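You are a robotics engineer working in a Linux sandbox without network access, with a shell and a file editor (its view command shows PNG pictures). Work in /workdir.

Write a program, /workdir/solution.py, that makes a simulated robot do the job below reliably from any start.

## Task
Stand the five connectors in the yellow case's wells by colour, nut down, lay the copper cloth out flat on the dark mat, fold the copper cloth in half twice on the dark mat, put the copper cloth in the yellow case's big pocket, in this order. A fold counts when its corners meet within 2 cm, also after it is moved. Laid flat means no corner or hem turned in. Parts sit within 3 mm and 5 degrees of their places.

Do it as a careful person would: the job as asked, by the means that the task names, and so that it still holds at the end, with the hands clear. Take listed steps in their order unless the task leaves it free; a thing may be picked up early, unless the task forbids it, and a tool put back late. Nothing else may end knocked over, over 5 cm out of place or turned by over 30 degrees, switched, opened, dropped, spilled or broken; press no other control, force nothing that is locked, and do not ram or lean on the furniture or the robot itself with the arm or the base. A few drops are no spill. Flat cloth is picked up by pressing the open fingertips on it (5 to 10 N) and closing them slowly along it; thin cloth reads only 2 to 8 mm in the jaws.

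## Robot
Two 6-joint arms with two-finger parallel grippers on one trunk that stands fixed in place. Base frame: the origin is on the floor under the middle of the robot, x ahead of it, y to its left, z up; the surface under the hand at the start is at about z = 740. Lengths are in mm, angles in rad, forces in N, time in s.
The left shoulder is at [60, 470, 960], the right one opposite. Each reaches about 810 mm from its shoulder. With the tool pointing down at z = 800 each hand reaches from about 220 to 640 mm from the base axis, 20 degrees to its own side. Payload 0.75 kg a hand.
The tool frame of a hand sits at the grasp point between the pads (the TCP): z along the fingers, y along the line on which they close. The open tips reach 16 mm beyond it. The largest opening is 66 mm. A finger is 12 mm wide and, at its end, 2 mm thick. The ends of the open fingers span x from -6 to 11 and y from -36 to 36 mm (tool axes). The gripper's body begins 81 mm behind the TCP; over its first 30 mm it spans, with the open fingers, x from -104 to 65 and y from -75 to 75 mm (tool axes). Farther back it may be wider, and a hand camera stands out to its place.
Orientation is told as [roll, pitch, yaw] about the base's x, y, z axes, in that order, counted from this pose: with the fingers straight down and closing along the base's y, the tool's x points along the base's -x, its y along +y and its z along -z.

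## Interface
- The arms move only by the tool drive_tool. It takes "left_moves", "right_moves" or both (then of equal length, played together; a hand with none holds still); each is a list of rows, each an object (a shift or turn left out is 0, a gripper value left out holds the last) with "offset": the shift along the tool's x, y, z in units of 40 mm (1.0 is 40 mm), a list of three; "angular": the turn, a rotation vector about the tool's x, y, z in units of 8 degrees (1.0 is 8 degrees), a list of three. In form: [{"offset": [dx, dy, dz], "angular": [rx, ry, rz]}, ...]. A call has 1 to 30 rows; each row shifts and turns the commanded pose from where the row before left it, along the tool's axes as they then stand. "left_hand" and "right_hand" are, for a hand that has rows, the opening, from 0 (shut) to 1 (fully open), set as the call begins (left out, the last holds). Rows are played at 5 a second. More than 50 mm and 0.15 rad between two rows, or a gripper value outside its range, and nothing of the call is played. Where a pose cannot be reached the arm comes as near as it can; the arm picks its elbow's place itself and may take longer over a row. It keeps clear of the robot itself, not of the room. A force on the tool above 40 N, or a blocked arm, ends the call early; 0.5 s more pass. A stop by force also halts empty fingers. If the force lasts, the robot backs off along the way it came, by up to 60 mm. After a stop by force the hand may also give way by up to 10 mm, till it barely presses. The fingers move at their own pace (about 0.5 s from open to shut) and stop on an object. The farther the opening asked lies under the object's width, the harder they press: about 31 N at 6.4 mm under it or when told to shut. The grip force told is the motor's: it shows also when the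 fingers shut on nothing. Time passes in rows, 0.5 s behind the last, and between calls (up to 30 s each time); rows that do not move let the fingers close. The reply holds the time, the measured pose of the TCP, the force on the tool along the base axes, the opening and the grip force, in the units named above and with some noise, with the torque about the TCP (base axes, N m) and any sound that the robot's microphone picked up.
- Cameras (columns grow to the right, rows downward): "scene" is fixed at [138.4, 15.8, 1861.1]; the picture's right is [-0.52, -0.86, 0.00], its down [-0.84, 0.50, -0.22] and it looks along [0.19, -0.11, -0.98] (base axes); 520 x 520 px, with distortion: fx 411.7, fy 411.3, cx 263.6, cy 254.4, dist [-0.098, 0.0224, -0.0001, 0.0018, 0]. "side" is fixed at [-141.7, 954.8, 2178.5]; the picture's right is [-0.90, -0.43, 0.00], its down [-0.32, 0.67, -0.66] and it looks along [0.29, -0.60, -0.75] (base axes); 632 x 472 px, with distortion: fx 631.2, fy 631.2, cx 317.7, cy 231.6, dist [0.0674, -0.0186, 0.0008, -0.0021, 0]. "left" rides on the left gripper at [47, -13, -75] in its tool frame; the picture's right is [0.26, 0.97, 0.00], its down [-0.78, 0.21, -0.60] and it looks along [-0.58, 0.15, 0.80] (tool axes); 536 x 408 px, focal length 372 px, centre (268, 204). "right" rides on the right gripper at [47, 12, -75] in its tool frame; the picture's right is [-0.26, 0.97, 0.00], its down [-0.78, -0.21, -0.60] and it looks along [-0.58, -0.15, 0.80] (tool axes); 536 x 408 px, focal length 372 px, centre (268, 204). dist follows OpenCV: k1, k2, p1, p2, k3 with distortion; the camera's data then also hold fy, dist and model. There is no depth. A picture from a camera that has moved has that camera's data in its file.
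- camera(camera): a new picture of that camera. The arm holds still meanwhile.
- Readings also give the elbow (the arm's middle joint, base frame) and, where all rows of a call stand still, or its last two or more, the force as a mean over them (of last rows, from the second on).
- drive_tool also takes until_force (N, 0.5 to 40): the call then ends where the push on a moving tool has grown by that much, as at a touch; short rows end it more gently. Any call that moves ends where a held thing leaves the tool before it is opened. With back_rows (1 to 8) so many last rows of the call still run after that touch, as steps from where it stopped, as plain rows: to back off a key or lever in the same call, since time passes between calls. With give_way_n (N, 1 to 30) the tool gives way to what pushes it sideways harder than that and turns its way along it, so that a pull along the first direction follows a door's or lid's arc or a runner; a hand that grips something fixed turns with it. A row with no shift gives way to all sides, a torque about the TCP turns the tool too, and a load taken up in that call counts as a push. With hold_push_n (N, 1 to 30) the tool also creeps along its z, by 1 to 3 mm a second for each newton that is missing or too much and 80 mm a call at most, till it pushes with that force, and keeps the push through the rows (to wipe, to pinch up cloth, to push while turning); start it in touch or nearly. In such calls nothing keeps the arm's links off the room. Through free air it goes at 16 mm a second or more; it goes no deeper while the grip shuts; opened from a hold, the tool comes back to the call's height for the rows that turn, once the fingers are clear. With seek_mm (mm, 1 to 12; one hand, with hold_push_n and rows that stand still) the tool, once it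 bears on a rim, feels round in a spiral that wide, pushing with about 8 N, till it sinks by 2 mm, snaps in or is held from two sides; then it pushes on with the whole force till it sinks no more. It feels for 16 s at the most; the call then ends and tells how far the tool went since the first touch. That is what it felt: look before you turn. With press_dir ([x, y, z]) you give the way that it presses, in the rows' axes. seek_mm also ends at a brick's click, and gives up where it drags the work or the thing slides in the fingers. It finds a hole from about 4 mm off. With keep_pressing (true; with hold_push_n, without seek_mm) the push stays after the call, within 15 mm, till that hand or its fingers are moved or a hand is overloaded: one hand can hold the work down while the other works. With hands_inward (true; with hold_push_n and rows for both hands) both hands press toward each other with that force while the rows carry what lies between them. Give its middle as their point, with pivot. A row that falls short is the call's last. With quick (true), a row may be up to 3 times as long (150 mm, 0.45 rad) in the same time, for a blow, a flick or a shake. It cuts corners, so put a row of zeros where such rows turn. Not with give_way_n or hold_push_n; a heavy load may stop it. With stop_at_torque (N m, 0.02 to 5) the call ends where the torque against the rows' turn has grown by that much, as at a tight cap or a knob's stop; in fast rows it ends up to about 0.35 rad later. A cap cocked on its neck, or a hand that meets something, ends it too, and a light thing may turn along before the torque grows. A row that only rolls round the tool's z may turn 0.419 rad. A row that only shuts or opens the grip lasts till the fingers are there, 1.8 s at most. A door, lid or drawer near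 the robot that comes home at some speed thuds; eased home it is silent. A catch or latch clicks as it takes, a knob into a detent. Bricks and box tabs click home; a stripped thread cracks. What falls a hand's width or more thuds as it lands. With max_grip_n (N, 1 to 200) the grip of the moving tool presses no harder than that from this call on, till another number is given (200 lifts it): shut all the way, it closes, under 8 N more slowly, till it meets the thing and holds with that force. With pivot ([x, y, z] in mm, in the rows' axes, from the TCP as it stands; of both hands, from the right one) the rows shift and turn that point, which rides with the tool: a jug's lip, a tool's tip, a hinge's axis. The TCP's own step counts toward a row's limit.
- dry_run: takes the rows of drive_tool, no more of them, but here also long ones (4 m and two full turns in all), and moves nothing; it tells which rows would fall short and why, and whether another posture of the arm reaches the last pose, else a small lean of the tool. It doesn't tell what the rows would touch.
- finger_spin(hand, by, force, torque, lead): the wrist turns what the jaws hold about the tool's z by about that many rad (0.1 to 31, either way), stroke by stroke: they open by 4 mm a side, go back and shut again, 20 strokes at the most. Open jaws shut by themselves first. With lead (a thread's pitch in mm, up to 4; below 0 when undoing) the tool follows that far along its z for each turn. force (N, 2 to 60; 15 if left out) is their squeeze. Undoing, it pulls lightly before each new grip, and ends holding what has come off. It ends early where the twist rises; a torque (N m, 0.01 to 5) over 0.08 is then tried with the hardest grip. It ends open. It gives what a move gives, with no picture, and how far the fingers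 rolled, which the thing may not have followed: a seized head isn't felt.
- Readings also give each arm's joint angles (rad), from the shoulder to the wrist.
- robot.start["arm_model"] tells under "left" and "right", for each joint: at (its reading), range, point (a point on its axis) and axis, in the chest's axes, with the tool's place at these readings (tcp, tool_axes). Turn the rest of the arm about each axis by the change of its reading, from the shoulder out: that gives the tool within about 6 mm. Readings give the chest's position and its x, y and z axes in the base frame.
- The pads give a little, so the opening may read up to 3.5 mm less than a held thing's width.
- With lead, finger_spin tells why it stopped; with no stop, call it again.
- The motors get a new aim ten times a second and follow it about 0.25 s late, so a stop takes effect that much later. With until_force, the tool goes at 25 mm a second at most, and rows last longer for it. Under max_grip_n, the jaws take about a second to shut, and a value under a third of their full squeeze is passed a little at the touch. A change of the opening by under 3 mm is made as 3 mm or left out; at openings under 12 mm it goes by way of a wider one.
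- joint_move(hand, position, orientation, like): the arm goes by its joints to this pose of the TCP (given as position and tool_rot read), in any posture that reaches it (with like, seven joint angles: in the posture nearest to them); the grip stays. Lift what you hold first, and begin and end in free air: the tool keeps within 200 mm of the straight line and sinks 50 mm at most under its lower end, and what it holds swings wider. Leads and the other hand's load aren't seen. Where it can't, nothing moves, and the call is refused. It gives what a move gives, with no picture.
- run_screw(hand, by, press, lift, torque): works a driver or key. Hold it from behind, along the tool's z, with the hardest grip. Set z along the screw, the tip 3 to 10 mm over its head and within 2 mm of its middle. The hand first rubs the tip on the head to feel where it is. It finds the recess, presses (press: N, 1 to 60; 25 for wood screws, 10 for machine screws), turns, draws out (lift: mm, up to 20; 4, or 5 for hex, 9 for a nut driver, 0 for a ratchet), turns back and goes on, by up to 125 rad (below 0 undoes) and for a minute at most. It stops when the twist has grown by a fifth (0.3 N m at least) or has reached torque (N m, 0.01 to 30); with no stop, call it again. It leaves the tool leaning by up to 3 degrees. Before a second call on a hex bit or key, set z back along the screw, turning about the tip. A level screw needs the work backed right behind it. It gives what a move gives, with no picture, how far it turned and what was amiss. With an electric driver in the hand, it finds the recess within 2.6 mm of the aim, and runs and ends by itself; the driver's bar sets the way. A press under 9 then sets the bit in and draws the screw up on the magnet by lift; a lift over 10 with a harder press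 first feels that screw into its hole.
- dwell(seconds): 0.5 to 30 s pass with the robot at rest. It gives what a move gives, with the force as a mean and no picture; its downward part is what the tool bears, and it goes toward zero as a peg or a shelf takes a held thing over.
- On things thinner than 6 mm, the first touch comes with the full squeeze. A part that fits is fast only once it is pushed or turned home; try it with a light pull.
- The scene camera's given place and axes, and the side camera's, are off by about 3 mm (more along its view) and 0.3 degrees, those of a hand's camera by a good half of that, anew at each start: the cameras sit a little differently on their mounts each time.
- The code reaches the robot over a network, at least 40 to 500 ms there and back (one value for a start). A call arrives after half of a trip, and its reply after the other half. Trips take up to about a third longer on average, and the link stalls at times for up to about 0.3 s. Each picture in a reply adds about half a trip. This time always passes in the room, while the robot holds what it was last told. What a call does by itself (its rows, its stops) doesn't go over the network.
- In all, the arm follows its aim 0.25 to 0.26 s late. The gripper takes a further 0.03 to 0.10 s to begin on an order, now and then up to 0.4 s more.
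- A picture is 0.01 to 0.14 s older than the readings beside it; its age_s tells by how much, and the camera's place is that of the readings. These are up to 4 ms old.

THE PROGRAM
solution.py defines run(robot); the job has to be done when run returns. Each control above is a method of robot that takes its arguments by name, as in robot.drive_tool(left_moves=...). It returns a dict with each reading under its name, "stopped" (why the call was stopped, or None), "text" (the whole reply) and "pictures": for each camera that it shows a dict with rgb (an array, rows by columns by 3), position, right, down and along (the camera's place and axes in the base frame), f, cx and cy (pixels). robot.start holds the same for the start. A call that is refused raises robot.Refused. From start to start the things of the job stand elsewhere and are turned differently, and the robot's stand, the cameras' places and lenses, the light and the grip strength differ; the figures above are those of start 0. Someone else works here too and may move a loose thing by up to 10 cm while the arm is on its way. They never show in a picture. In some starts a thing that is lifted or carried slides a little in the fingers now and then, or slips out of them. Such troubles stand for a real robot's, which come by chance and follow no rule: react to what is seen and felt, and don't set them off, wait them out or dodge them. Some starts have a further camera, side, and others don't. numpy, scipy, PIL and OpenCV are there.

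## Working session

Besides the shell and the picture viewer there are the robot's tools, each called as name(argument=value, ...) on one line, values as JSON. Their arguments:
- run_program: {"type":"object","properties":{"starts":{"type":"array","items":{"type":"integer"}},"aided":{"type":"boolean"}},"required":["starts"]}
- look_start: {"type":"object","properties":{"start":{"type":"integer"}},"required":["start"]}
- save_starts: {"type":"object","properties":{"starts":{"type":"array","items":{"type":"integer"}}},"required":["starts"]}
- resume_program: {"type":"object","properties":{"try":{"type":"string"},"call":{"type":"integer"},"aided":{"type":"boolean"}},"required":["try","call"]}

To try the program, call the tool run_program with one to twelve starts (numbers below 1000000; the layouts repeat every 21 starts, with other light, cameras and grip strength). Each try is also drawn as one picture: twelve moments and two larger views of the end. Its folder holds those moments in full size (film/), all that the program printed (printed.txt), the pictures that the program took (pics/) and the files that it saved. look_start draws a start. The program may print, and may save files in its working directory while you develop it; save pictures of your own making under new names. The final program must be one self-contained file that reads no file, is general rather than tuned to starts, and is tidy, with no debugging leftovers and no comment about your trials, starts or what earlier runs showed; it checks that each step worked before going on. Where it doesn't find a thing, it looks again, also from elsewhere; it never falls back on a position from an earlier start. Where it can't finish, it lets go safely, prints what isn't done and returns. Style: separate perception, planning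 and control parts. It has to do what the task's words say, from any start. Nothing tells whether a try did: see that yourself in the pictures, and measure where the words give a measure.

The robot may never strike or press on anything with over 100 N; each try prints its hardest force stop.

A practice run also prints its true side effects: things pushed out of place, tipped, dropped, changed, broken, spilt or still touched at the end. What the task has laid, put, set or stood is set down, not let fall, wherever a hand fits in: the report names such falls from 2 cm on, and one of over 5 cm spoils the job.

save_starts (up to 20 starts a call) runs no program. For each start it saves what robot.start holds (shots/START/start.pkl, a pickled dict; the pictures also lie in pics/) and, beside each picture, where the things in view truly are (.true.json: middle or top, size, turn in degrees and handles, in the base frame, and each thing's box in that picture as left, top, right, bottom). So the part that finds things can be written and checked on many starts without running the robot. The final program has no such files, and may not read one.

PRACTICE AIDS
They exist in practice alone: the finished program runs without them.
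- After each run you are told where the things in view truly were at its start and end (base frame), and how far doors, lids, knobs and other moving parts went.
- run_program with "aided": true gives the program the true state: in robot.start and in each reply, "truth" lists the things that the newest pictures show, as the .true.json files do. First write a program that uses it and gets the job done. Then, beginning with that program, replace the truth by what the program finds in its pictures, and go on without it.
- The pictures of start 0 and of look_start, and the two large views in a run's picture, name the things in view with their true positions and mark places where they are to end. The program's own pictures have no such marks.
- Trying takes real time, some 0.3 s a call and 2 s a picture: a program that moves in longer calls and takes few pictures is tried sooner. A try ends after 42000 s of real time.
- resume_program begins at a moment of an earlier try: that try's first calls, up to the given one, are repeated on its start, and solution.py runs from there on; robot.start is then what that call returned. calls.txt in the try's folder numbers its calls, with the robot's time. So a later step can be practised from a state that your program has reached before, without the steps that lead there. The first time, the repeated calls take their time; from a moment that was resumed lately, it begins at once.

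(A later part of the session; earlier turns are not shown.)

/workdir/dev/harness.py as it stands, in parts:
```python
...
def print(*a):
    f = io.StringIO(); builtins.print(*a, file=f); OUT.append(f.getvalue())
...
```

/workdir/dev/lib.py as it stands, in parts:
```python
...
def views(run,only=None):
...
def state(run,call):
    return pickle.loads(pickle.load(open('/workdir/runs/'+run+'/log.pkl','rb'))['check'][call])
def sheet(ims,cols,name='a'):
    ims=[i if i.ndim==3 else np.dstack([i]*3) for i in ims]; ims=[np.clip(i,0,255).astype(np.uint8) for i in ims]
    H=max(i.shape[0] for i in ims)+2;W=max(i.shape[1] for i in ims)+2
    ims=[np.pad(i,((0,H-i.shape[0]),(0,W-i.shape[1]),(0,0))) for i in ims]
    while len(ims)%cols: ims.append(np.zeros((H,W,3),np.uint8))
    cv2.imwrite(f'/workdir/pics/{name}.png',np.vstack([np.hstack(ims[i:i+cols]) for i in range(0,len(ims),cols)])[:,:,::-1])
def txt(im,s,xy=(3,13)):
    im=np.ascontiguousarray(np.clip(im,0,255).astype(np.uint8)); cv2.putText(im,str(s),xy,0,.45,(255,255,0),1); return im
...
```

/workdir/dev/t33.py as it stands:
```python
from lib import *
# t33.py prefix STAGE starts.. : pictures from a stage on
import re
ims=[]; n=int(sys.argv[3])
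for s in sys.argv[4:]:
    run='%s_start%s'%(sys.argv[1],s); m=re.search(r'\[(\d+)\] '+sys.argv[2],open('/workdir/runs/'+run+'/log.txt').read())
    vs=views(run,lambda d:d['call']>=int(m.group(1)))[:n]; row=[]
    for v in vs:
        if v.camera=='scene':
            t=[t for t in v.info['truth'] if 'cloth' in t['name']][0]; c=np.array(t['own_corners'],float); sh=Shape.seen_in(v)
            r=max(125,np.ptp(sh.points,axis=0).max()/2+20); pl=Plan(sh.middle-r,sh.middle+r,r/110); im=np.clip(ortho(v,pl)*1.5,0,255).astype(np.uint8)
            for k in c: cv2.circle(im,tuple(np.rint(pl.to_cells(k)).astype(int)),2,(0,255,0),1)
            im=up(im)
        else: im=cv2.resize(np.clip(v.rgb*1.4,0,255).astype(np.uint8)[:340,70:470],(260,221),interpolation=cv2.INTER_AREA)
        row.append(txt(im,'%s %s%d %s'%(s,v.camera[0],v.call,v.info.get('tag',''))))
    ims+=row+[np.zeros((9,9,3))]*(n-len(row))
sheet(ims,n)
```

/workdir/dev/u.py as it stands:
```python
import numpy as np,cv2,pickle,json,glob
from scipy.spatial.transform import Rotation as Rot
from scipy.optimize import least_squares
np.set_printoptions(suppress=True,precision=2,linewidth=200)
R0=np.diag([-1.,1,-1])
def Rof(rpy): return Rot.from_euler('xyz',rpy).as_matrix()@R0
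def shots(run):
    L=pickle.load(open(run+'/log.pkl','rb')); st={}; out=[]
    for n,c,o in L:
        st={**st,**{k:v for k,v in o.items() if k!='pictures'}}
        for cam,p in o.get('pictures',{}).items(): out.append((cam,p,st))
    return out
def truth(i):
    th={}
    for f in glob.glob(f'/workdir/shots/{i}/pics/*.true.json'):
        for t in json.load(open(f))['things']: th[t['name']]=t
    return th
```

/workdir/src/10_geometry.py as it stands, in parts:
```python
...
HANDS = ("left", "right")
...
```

```bash
cd /workdir/dev; cat lib.py | head -60; cat t22.py | head -50; python3 t33.py 054 QUARTER 12 12; python3 - <<'E'
import sys; sys.path.insert(0,'/workdir/dev')
import pickle
d=pickle.load(open('/workdir/runs/054_start12/log.pkl','rb'))
for v in d['views']:
    t=[t for t in v['truth'] or [] if 'cloth' in t['name']]
    print(v['call'],v['camera'],v.get('tag'),t and [[round(x) for x in c] for c in t[0]['own_corners']])
print(t)
E
```

```text
import glob,json,pickle,time,sys,os
exec(''.join(open(f).read() for f in sorted(glob.glob('/workdir/src/*.py'))))
from u import truth
np.set_printoptions(suppress=True,precision=2,linewidth=200)
def views(run,only=None):
    run='/workdir/runs/'+run; V=pickle.load(open(run+'/log.pkl','rb'))['views']
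    fs=[f for f in sorted(glob.glob(run+'/pics/*.png'),key=lambda f:int(os.path.basename(f).split('_')[0])) if not os.path.basename(f).startswith('000')][-len(V):]
    out=[]
    for f,d in zip(fs,V):
        assert d['camera'] in f,(f,d['camera'])
        if only and not only(d): continue
        p=json.load(open(f[:-4]+'.json')); p['rgb']=cv2.imread(f)[:,:,::-1]; v=View(p,d['tone']); v.frame=d['frame']; v.tool=d['tool']; v.joints=d['joints']; v.gap=d['gap']; v.info=d; v.file=f; v.call=d['call']; v.camera=d['camera']; out.append(v)
    return out
def state(run,call):
    return pickle.loads(pickle.load(open('/workdir/runs/'+run+'/log.pkl','rb'))['check'][call])
def sheet(ims,cols,name='a'):
    ims=[i if i.ndim==3 else np.dstack([i]*3) for i in ims]; ims=[np.clip(i,0,255).astype(np.uint8) for i in ims]
    H=max(i.shape[0] for i in ims)+2;W=max(i.shape[1] for i in ims)+2
    ims=[np.pad(i,((0,H-i.shape[0]),(0,W-i.shape[1]),(0,0))) for i in ims]
    while len(ims)%cols: ims.append(np.zeros((H,W,3),np.uint8))
    cv2.imwrite(f'/workdir/pics/{name}.png',np.vstack([np.hstack(ims[i:i+cols]) for i in range(0,len(ims),cols)])[:,:,::-1])
def txt(im,s,xy=(3,13)):
    im=np.ascontiguousarray(np.clip(im,0,255).astype(np.uint8)); cv2.putText(im,str(s),xy,0,.45,(255,255,0),1); return im
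def ortho(v,plan,z=742):
    return v.sample(v.rgb,v.project(at_height(plan.xy,z)))
def up(im): return np.ascontiguousarray(np.swapaxes(im,0,1)[::-1,::-1])
PAL=np.array([(70,80,100),(150,110,60),(230,200,0),(255,0,0),(255,130,0),(0,60,255),(0,200,0),(255,160,170),(255,255,255),(0,0,0),(90,0,90)],np.uint8)
def crop(im,px,r,s=1):
    o=cv2.getRectSubPix(np.clip(im,0,255).astype(np.uint8),(2*r,2*r),tuple(float(a) for a in px)); return cv2.resize(o,None,fx=s,fy=s,interpolation=cv2.INTER_NEAREST)
def overlay(v,o,r=75,s=3,centre=None):
    px=v.project(o.points); c=np.rint(px.mean(0) if centre is None else centre); im=crop(v.rgb*1.4,c-.5,r,s); ok=o.agreeing(v)
    for p,k in zip(px,ok): cv2.circle(im,tuple(np.rint((p-c+r+.5)*s-.5).astype(int)),1,(0,255,255) if k else (255,0,255),-1)
    return im
from lib import *
# dry plan of the cloth steps with a fake rig; hand to hand room, room over the connectors
st=state('046_start5',60)
rd=st['rig']['readings']
SPH=np.array([(0,0,-5,10),(0,0,-50,26),(-3,55,-98,32),(-3,-55,-98,32),(-3,0,-98,36),(-92,0,-112,33),(-55,0,-135,18),(52,0,-85,20),(0,0,-150,35),(0,0,-200,38)],float)
def room(a,b):
    A,B=moved(frame_of(a),SPH[:,:3]),moved(frame_of(b),SPH[:,:3]); D=norm(A[:,None]-B[None])-SPH[:,3][:,None]-SPH[:,3][None]
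    return D.min(),np.unravel_index(D.argmin(),D.shape)
def posts_room(p,case):
    A=moved(frame_of(p),SPH[:,:3]); best=999
    for n,c in CONNECTORS.items():
        w=placed(case,WELLS[n]); best=min(best,(np.hypot(np.maximum(norm(A[:,:2]-w)-c.radius,0),np.maximum(A[:,2]-750-c.length,0))-SPH[:,3]).min())
    return min(best,(A[2:,2]-SPH[2:,3]-742).min())
class FakeRig:
    def __init__(s):
        s.arms={h:Arm(rd['arm_model'][h],np.array(rd['chest position'])) for h in HANDS}; s.P=dict(PARK); s.log=[]; s.q={}
    def pose(s,h): return s.P[h]
    def tool(s,h): return frame_of(s.P[h])
    def gap(s,h): return 2.
    def look(s,c): return None
    def glide(s,paths,**k):
        n=len(next(iter(paths.values())))
        for i in range(n):
            a=dict(s.P); worst=(999,); bad=0; jump=0; pr=999
            for t in np.linspace(0,1,9)[1:]:
                for h in paths:
                    s.P[h]=a[h]+t*(paths[h][i]-a[h]); q=s.arms[h].joints_for(s.P[h],0.0); bad+=q is None; pr=min(pr,posts_room(s.P[h],s.case))
                    if q is not None:
                        if h in s.q: jump=max(jump,np.abs(q-s.q[h]).max())
                        s.q[h]=q
                r=room(s.P['left'],s.P['right']); worst=min(worst,(round(r[0]),tuple(map(int,r[1]))))
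            s.log.append((worst,bad,round(jump/DEG),round(pr),{h[0]:((moved(frame_of(s.P[h]),TIP*UP)-(0,0,744)).round().astype(int).tolist(),(s.P[h][3:]/DEG).round().astype(int).tolist()) for h in paths}))
    def descend(s,goals,heights,offset=raised,**k): s.glide({h:[offset(g,z) for z in heights] for h,g in goals.items()})
    def settle(s,goals,**k): s.glide({h:[g] for h,g in goals.items()})
    def still(s,*a,**k): pass
    def drive(s,rows,**k):
        for h in rows: s.P[h]=s.P[h]+np.r_[frame_of(s.P[h])[:3,1]*np.sign(rows[h][0][4])*17,0,0,0]
import lib; lib.tip_near=lambda v,tip,z,s:tip; lib.tip_in_space=lambda a,b,tip,z,s:tip
def poly(P): P=np.array(P,float); return Shape(np.vstack([np.linspace(a,b,200,endpoint=False) for a,b in zip(P,np.roll(P,-1,0))]))
def rect(c,w,h,a): return poly(placed(np.r_[c,a*DEG],SQUARE*(w/2,h/2)))
for mat,a in (((430,-30),0),((480,-80),3),((480,20),-3)):
    j=Job.__new__(Job); j.rig=FakeRig(); j.mat=np.r_[mat,0.]; j.case=j.rig.case=j.mat+(5,-345,0); j.touch=np.array([2.,2.]); c=cloth_place(j.mat)
    F=Folding(j); S=Spreading(j); sq=rect(c,322,322,a); cs=sq.corners()
    def opening():
        y=mat[1]/2+50; sh=iter([poly([(345,-15),(420,80),(345,400),(270,80)]),poly([(545,y-228),(545,y+228),(319,y)])])
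        def shape(): j.park(*(h for h in HANDS if h not in S.held)); return next(sh)
        S.shape=shape; S.open_out(rect((450,280),160,160,10))
    for name,f in (('F1',lambda:F.fold_once(sq)),('F2',lambda:F.fold_again(rect((c[0]-80,max(c[1],10)),163,324,a))),('W',lambda:F.stow(rect((c[0]-80,max(35,mat[1]+40)-80),163,163,a))),
                   ('T',lambda:F.tow(rect(c-(80,0),163,324,a),60)),('L',lambda:S.lay_again(sq)),('O',opening)):
        j.rig.P=dict(PARK); j.rig.log=[]; j.rig.q={}; F.held={}; S.held={}
104 scene None [[286, -156, 750], [607, -148, 743], [608, 166, 748], [285, 160, 747]]
106 left None [[286, -156, 750], [607, -148, 743], [608, 166, 748], [285, 160, 747]]
107 right None [[286, -156, 750], [607, -148, 743], [608, 166, 748], [285, 160, 747]]
114 left down [[286, -157, 750], [607, -148, 743], [608, 166, 748], [285, 160, 747]]
115 right down [[286, -157, 750], [607, -148, 743], [608, 166, 748], [285, 160, 747]]
118 left shut [[303, -157, 749], [593, -154, 743], [596, 169, 747], [305, 164, 747]]
119 right shut [[303, -157, 749], [593, -154, 743], [596, 169, 747], [305, 164, 747]]
121 scene None [[547, -160, 759], [552, -154, 764], [563, 164, 759], [540, 154, 758]]
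122 side None [[548, -160, 759], [553, -154, 764], [564, 164, 759], [539, 154, 758]]
124 left None [[481, -162, 743], [483, -156, 744], [481, 164, 748], [480, 159, 743]]
131 scene None [[467, -162, 743], [469, -156, 744], [464, 164, 748], [464, 160, 743]]
133 right None [[467, -162, 743], [469, -156, 744], [464, 164, 748], [464, 160, 743]]
140 right None [[467, -162, 743], [469, -156, 744], [464, 164, 748], [464, 160, 743]]
142 right None [[467, -162, 743], [466, -156, 745], [467, 159, 749], [465, 160, 743]]
145 left None [[467, -162, 743], [465, -156, 745], [467, 156, 749], [464, 160, 743]]
146 right None [[467, -162, 743], [465, -156, 745], [467, 156, 749], [464, 160, 743]]
153 left down [[467, -162, 743], [465, -156, 745], [467, 156, 749], [464, 160, 743]]
154 right down [[467, -162, 743], [465, -156, 745], [467, 156, 749], [464, 160, 743]]
157 left shut [[475, -147, 743], [471, -142, 745], [464, 143, 748], [467, 144, 743]]
158 right shut [[475, -147, 743], [471, -142, 745], [464, 143, 748], [467, 144, 743]]
160 scene None [[474, 102, 753], [456, 97, 754], [465, 127, 757], [473, 110, 755]]
161 side None [[474, 102, 753], [456, 97, 754], [465, 130, 758], [473, 114, 756]]
163 left None [[475, 25, 744], [468, 16, 743], [478, 27, 749], [482, 25, 744]]
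170 scene None [[473, 11, 744], [469, 1, 743], [472, 11, 749], [477, 11, 745]]
[{'name': 'copper cloth', 'centre': [395.0, -63.0, 747.0], 'corners': [[322.0, -140.0, 761.0], [469.0, -147.0, 754.0], [477.0, 11.0, 745.0], [311.0, 11.0, 744.0]], 'top_z': 763.0, 'own_corners': [[473.0, 11.0, 744.0], [469.0, 1.0, 743.0], [472.0, 11.0, 749.0], [477.0, 11.0, 745.0]], 'lies_open': 0.25}]Traceback (most recent call last):
  File "/workdir/dev/t33.py", line 11, in <module>
    r=max(125,np.ptp(sh.points,axis=0).max()/2+20); pl=Plan(sh.middle-r,sh.middle+r,r/110); im=np.clip(ortho(v,pl)*1.5,0,255).astype(np.uint8)
                     ^^^^^^^^^
AttributeError: 'NoneType' object has no attribute 'points'
```

View /workdir/pics/a.png

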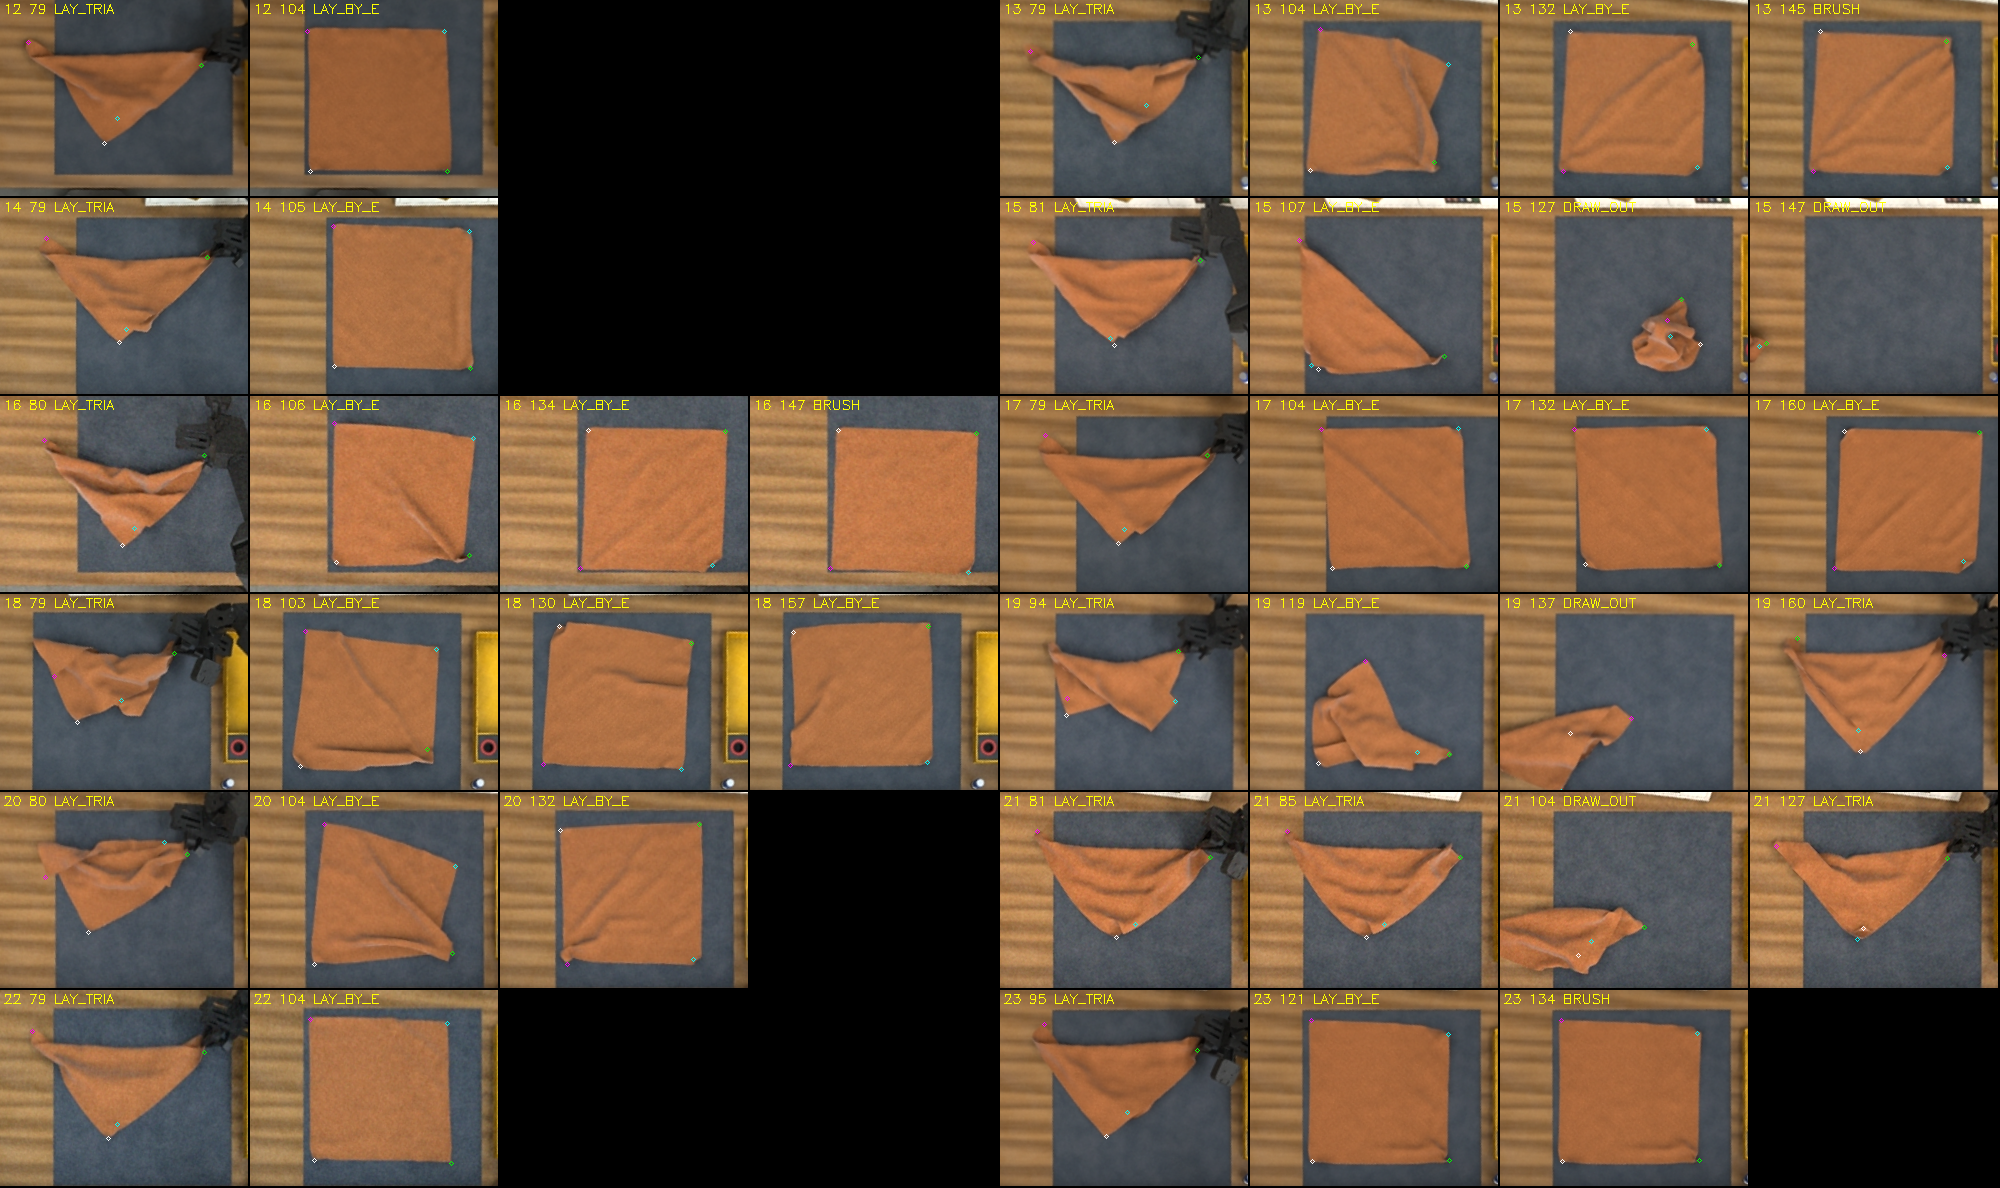

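```bash
cd /workdir/dev; cat > t36.py <<'E'
from lib import *
vs=views(sys.argv[1],lambda d:d['call'] in map(int,sys.argv[2:]))
sheet([txt(cv2.resize(np.clip(v.rgb*1.4,0,255).astype(np.uint8),None,fx=.8,fy=.8,interpolation=cv2.INTER_AREA)[:330],'%s%d'%(v.camera[0],v.call)) for v in vs],3)
E
python3 t36.py 054_start12 133 140 142 146 154 158
```

```text
(no output)
```

View /workdir/pics/a.png

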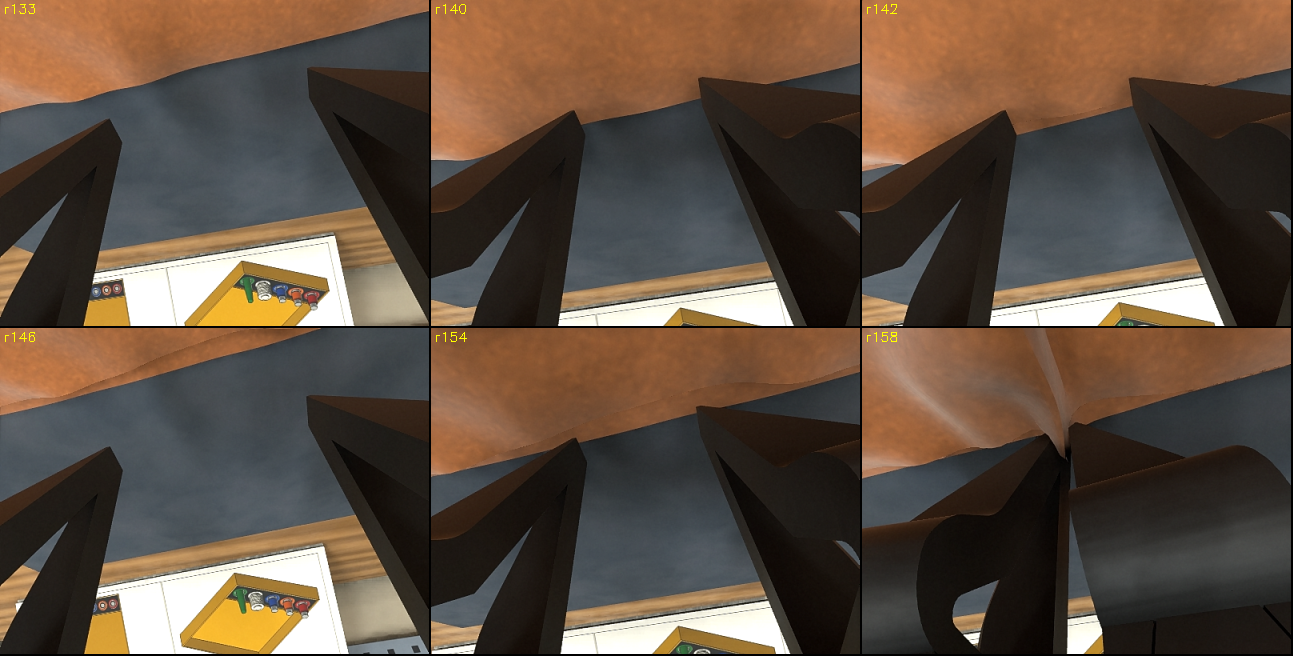

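```bash
cd /workdir/dev; python3 - <<'E'
from lib import *
for c in range(134,153):
    s=state('054_start12',c)['rig']['readings']
    print(c,s['clock'],s['right_position'],s['right_wrist_force'],s['right_finger_gap'])
E
grep -n "" /workdir/runs/054_start12/calls.txt | sed -n 138,146p | cut -c1-300; cat t11.py | head -40; cat t12.py | head -40; cat e7.py
```

```text
134 264.7 [457.1, -4.1, 785.8] [-3.9, -4.8, 0.5] 66.0
135 265.9 [462.5, -2.4, 779.3] [-3.3, -4.1, 1.4] 66.0
136 267.0 [470.1, -1.8, 773.2] [-3.3, -2.6, 0.4] 41.5
137 268.2 [471.4, 0.4, 769.8] [-0.1, 0.6, -0.1] 41.5
138 269.6 [470.6, -1.1, 762.9] [-1.4, -0.9, 4.7] 41.4
139 271.2 [470.7, -0.8, 762.8] [-3.8, -3.4, 7.0] 41.5
140 271.2 [470.7, -0.8, 762.8] [-3.8, -3.4, 7.0] 41.5
141 274.8 [464.9, -6.3, 762.9] [5.0, 4.0, 6.8] 41.3
142 274.8 [464.9, -6.3, 762.9] [5.0, 4.0, 6.8] 41.3
143 276.4 [454.8, -11.2, 763.7] [3.8, 5.4, -1.8] 41.6
144 281.0 [460.8, 3.8, 819.8] [1.4, 1.2, 0.5] 65.6
145 281.0 [460.8, 3.8, 819.8] [1.4, 1.2, 0.5] 65.6
146 281.0 [460.8, 3.8, 819.8] [1.4, 1.2, 0.5] 65.6
147 283.9 [458.6, -0.4, 790.5] [-2.9, -3.5, 1.4] 65.6
148 285.3 [464.2, -2.2, 780.9] [-3.9, -4.0, 0.7] 65.6
149 286.7 [473.2, -1.8, 774.3] [-2.0, -3.4, 1.2] 42.3
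150 287.9 [474.8, -0.5, 767.6] [0.5, -1.7, 1.5] 42.3
151 289.1 [475.1, -0.8, 763.2] [1.1, 1.3, 0.4] 42.3
152 290.6 [475.4, -0.9, 761.9] [-5.6, -5.1, 8.0] 42.4
138:138 269.6 s drive_tool
139:139 271.2 s drive_tool
140:140 271.4 s camera
141:141 274.8 s drive_tool
142:142 275.0 s camera
143:143 276.4 s drive_tool
144:144 281.0 s drive_tool
145:145 281.2 s camera
146:146 281.6 s camera
from lib import *
FULL={'white':'white finned load','blue':'blue attenuator','orange':'orange attenuator','red':'red attenuator','green':'green stub aerial'}
t0=time.time();n=0
for run,lo,hi in eval(sys.argv[1]):
    st=state(run,38); t=truth(int(run.split('start')[1])%21); case=st['job']['case']; mat=st['job']['mat']; off=case[:2]-t['yellow case']['centre'][:2]
    for v in views(run,lambda d:(d['camera']=='right' and lo<=d['call']<=hi and d['gap']>25)):
        o=[]; T={x['name']:x for x in v.info['truth']}
        for k,c in CONNECTORS.items():
            th=T.get(FULL[k]); r=c.find(v,mat,case); n+=1
            if th: p=np.r_[th['centre'][:2]+off,th['centre'][2]]
            if r: o.append('%s%s %s %.2f'%(k,'' if c.upright(r[0]) else '(L%d)'%(heading(r[0][:,2])/DEG),np.round(moved(r[0],c.length/2*UP)-p,0).astype(int) if th else 'GHOST',r[1]))
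            elif th and not v.shows(v.project(p)[None],any_of(DARK,UNSEEN))[0] and abs(th['foot_top_z'][0]-750)>1: o.append('%s MISS'%k)
        if o: print(run[4:],v.call,' | '.join(o))
print((time.time()-t0)/n)
from lib import *
import re
for run in sys.argv[1:]:
    V=views(run,lambda d:d['camera']=='right' and d['call']>39); held=None; out=[]
    for v in V:
        if v.gap>32 or v.gap<5: 
            if out: print(run[4:],k,' '.join(out)); out=[]
            held=None; prev=v; continue
        if held is None:
            st=state(run,v.call); k='white' if v.gap>25 else None
            px=v.project(moved(v.tool,np.array([[9,0,z] for z in (8,10,12,14.)]))); k=k or {RED:'red',ORANGE:'orange',BLUE:'blue',GREEN:'green'}.get(int(np.median(v.pick(v.labels,px,0))))
            if not k: continue
            C=CONNECTORS[k]; r=C.find(prev,st['job']['mat'],st['job']['case'])
            if not r: continue
            held=np.linalg.inv(v.tool)@frame(turn(v.info['poses']['right'][3]*UP),r[0][:3,3]); held[1,3]=0; out.append('%s>'%np.round(held[:3,3],1))
        held,s=C.held(v,held); out.append('(%.1f %.1f %.1f|%.0f %.0f|%.2f)'%(*held[:3,3],*held[:2,2]/DEG,s)); out=out[:6]
def experiment(job):
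    job.survey()
    left=Seating(job).run(); builtins.print('left',left,'setbacks',sum('SETBACK' in l for l in OUT))
    job.park('right')
```

```bash
cd /workdir/dev; python3 - <<'E'
from lib import *
for c in (131,132,133):
    s=state('054_start12',c)['rig']['readings']; print(c,s['right_position'])
n=0
for run in sorted(glob.glob('/workdir/runs/05[01]_*'))+sorted(glob.glob('/workdir/runs/04[5-9]_*')):
    try: ck=pickle.load(open(run+'/log.pkl','rb'))['check']
    except Exception: continue
    R={c:pickle.loads(v)['rig']['readings'] for c,v in ck.items()}
    for c in R:
        for h in HANDS:
            if c-1 in R and c+1 in R and R[c-1][h+'_finger_gap']<1 and 18<R[c][h+'_finger_gap']<21.5 and n<14:
                n+=1; print(run[-11:],c,h[0],np.subtract(R[c][h+'_position'],R[c-1][h+'_position']),np.subtract(R[c+1][h+'_position'],R[c][h+'_position']),R[c-1][h+'_wrist_force'],R[c][h+'_wrist_force'])
E
```

```text
131 [166.4, -680.8, 1009.8]
132 [459.1, 0.4, 801.8]
133 [459.1, 0.4, 801.8]
051_start19 53 l [-0.6  0.2  0.1] [-1.1  4.9 20.1] [-3.5, 2.5, 6.0] [-1.6, -0.2, 2.1]
051_start23 71 r [1.1 2.9 0. ] [-2.5 -5.1 12.4] [-1.4, -5.1, 5.8] [-1.4, -1.7, 4.3]
/046_start0 50 l [ 0.8  0.2 -0.1] [-3.3  3.4 19.3] [-2.1, 2.7, 6.3] [-1.4, 0.9, 3.3]
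/046_start0 82 l [0.2 0.2 0. ] [-4.3  2.5 20.1] [-1.4, 2.7, 7.6] [-1.1, 3.1, 4.2]
/046_start0 138 l [ 1.2 -0.9 -0.4] [-5.6  0.2 17. ] [-1.7, 2.9, 6.4] [-2.0, 2.3, 5.3]
/046_start0 172 l [ 0.3 -0.9 -0.4] [-7.7 -1.1 13.6] [-0.5, 2.2, 3.7] [2.9, 0.7, 8.4]
/046_start0 216 l [-7.3 -8.1  0.1] [-19.4 -14.    5.7] [1.4, 4.5, 5.1] [0.0, 4.1, 9.7]
/046_start0 231 l [-7.9 -9.   0.2] [-22.7 -16.2   4.3] [2.0, 4.3, 4.9] [2.1, 2.9, 8.8]
/046_start1 147 r [-2.3  2.9  0.1] [-8.2  0.6 11.8] [3.3, -0.1, 6.5] [2.3, -0.4, 6.8]
046_start11 50 l [3.8 1.8 0.3] [ 0.3  5.3 15.7] [-6.2, 2.1, 5.7] [-2.3, 0.2, 2.4]
046_start11 105 r [-0.1  1.2  0.1] [-8.5 -1.8  6. ] [-4.5, -3.1, 6.0] [-3.2, -2.8, 5.4]
/046_start3 167 l [-1.2 -2.7 -0.6] [-11.1  -0.1   4.6] [-0.4, 2.1, 4.7] [0.5, 1.9, 4.4]
/046_start3 167 r [ 1.5 -1.7  0. ] [-7.4 -2.1 11. ] [4.5, 2.2, 6.3] [6.7, 1.1, 6.8]
/046_start3 186 r [ 0.7 -0.9 -0.1] [-8.9  1.4  8.4] [4.9, 1.2, 6.4] [5.3, 0.8, 4.8]
```

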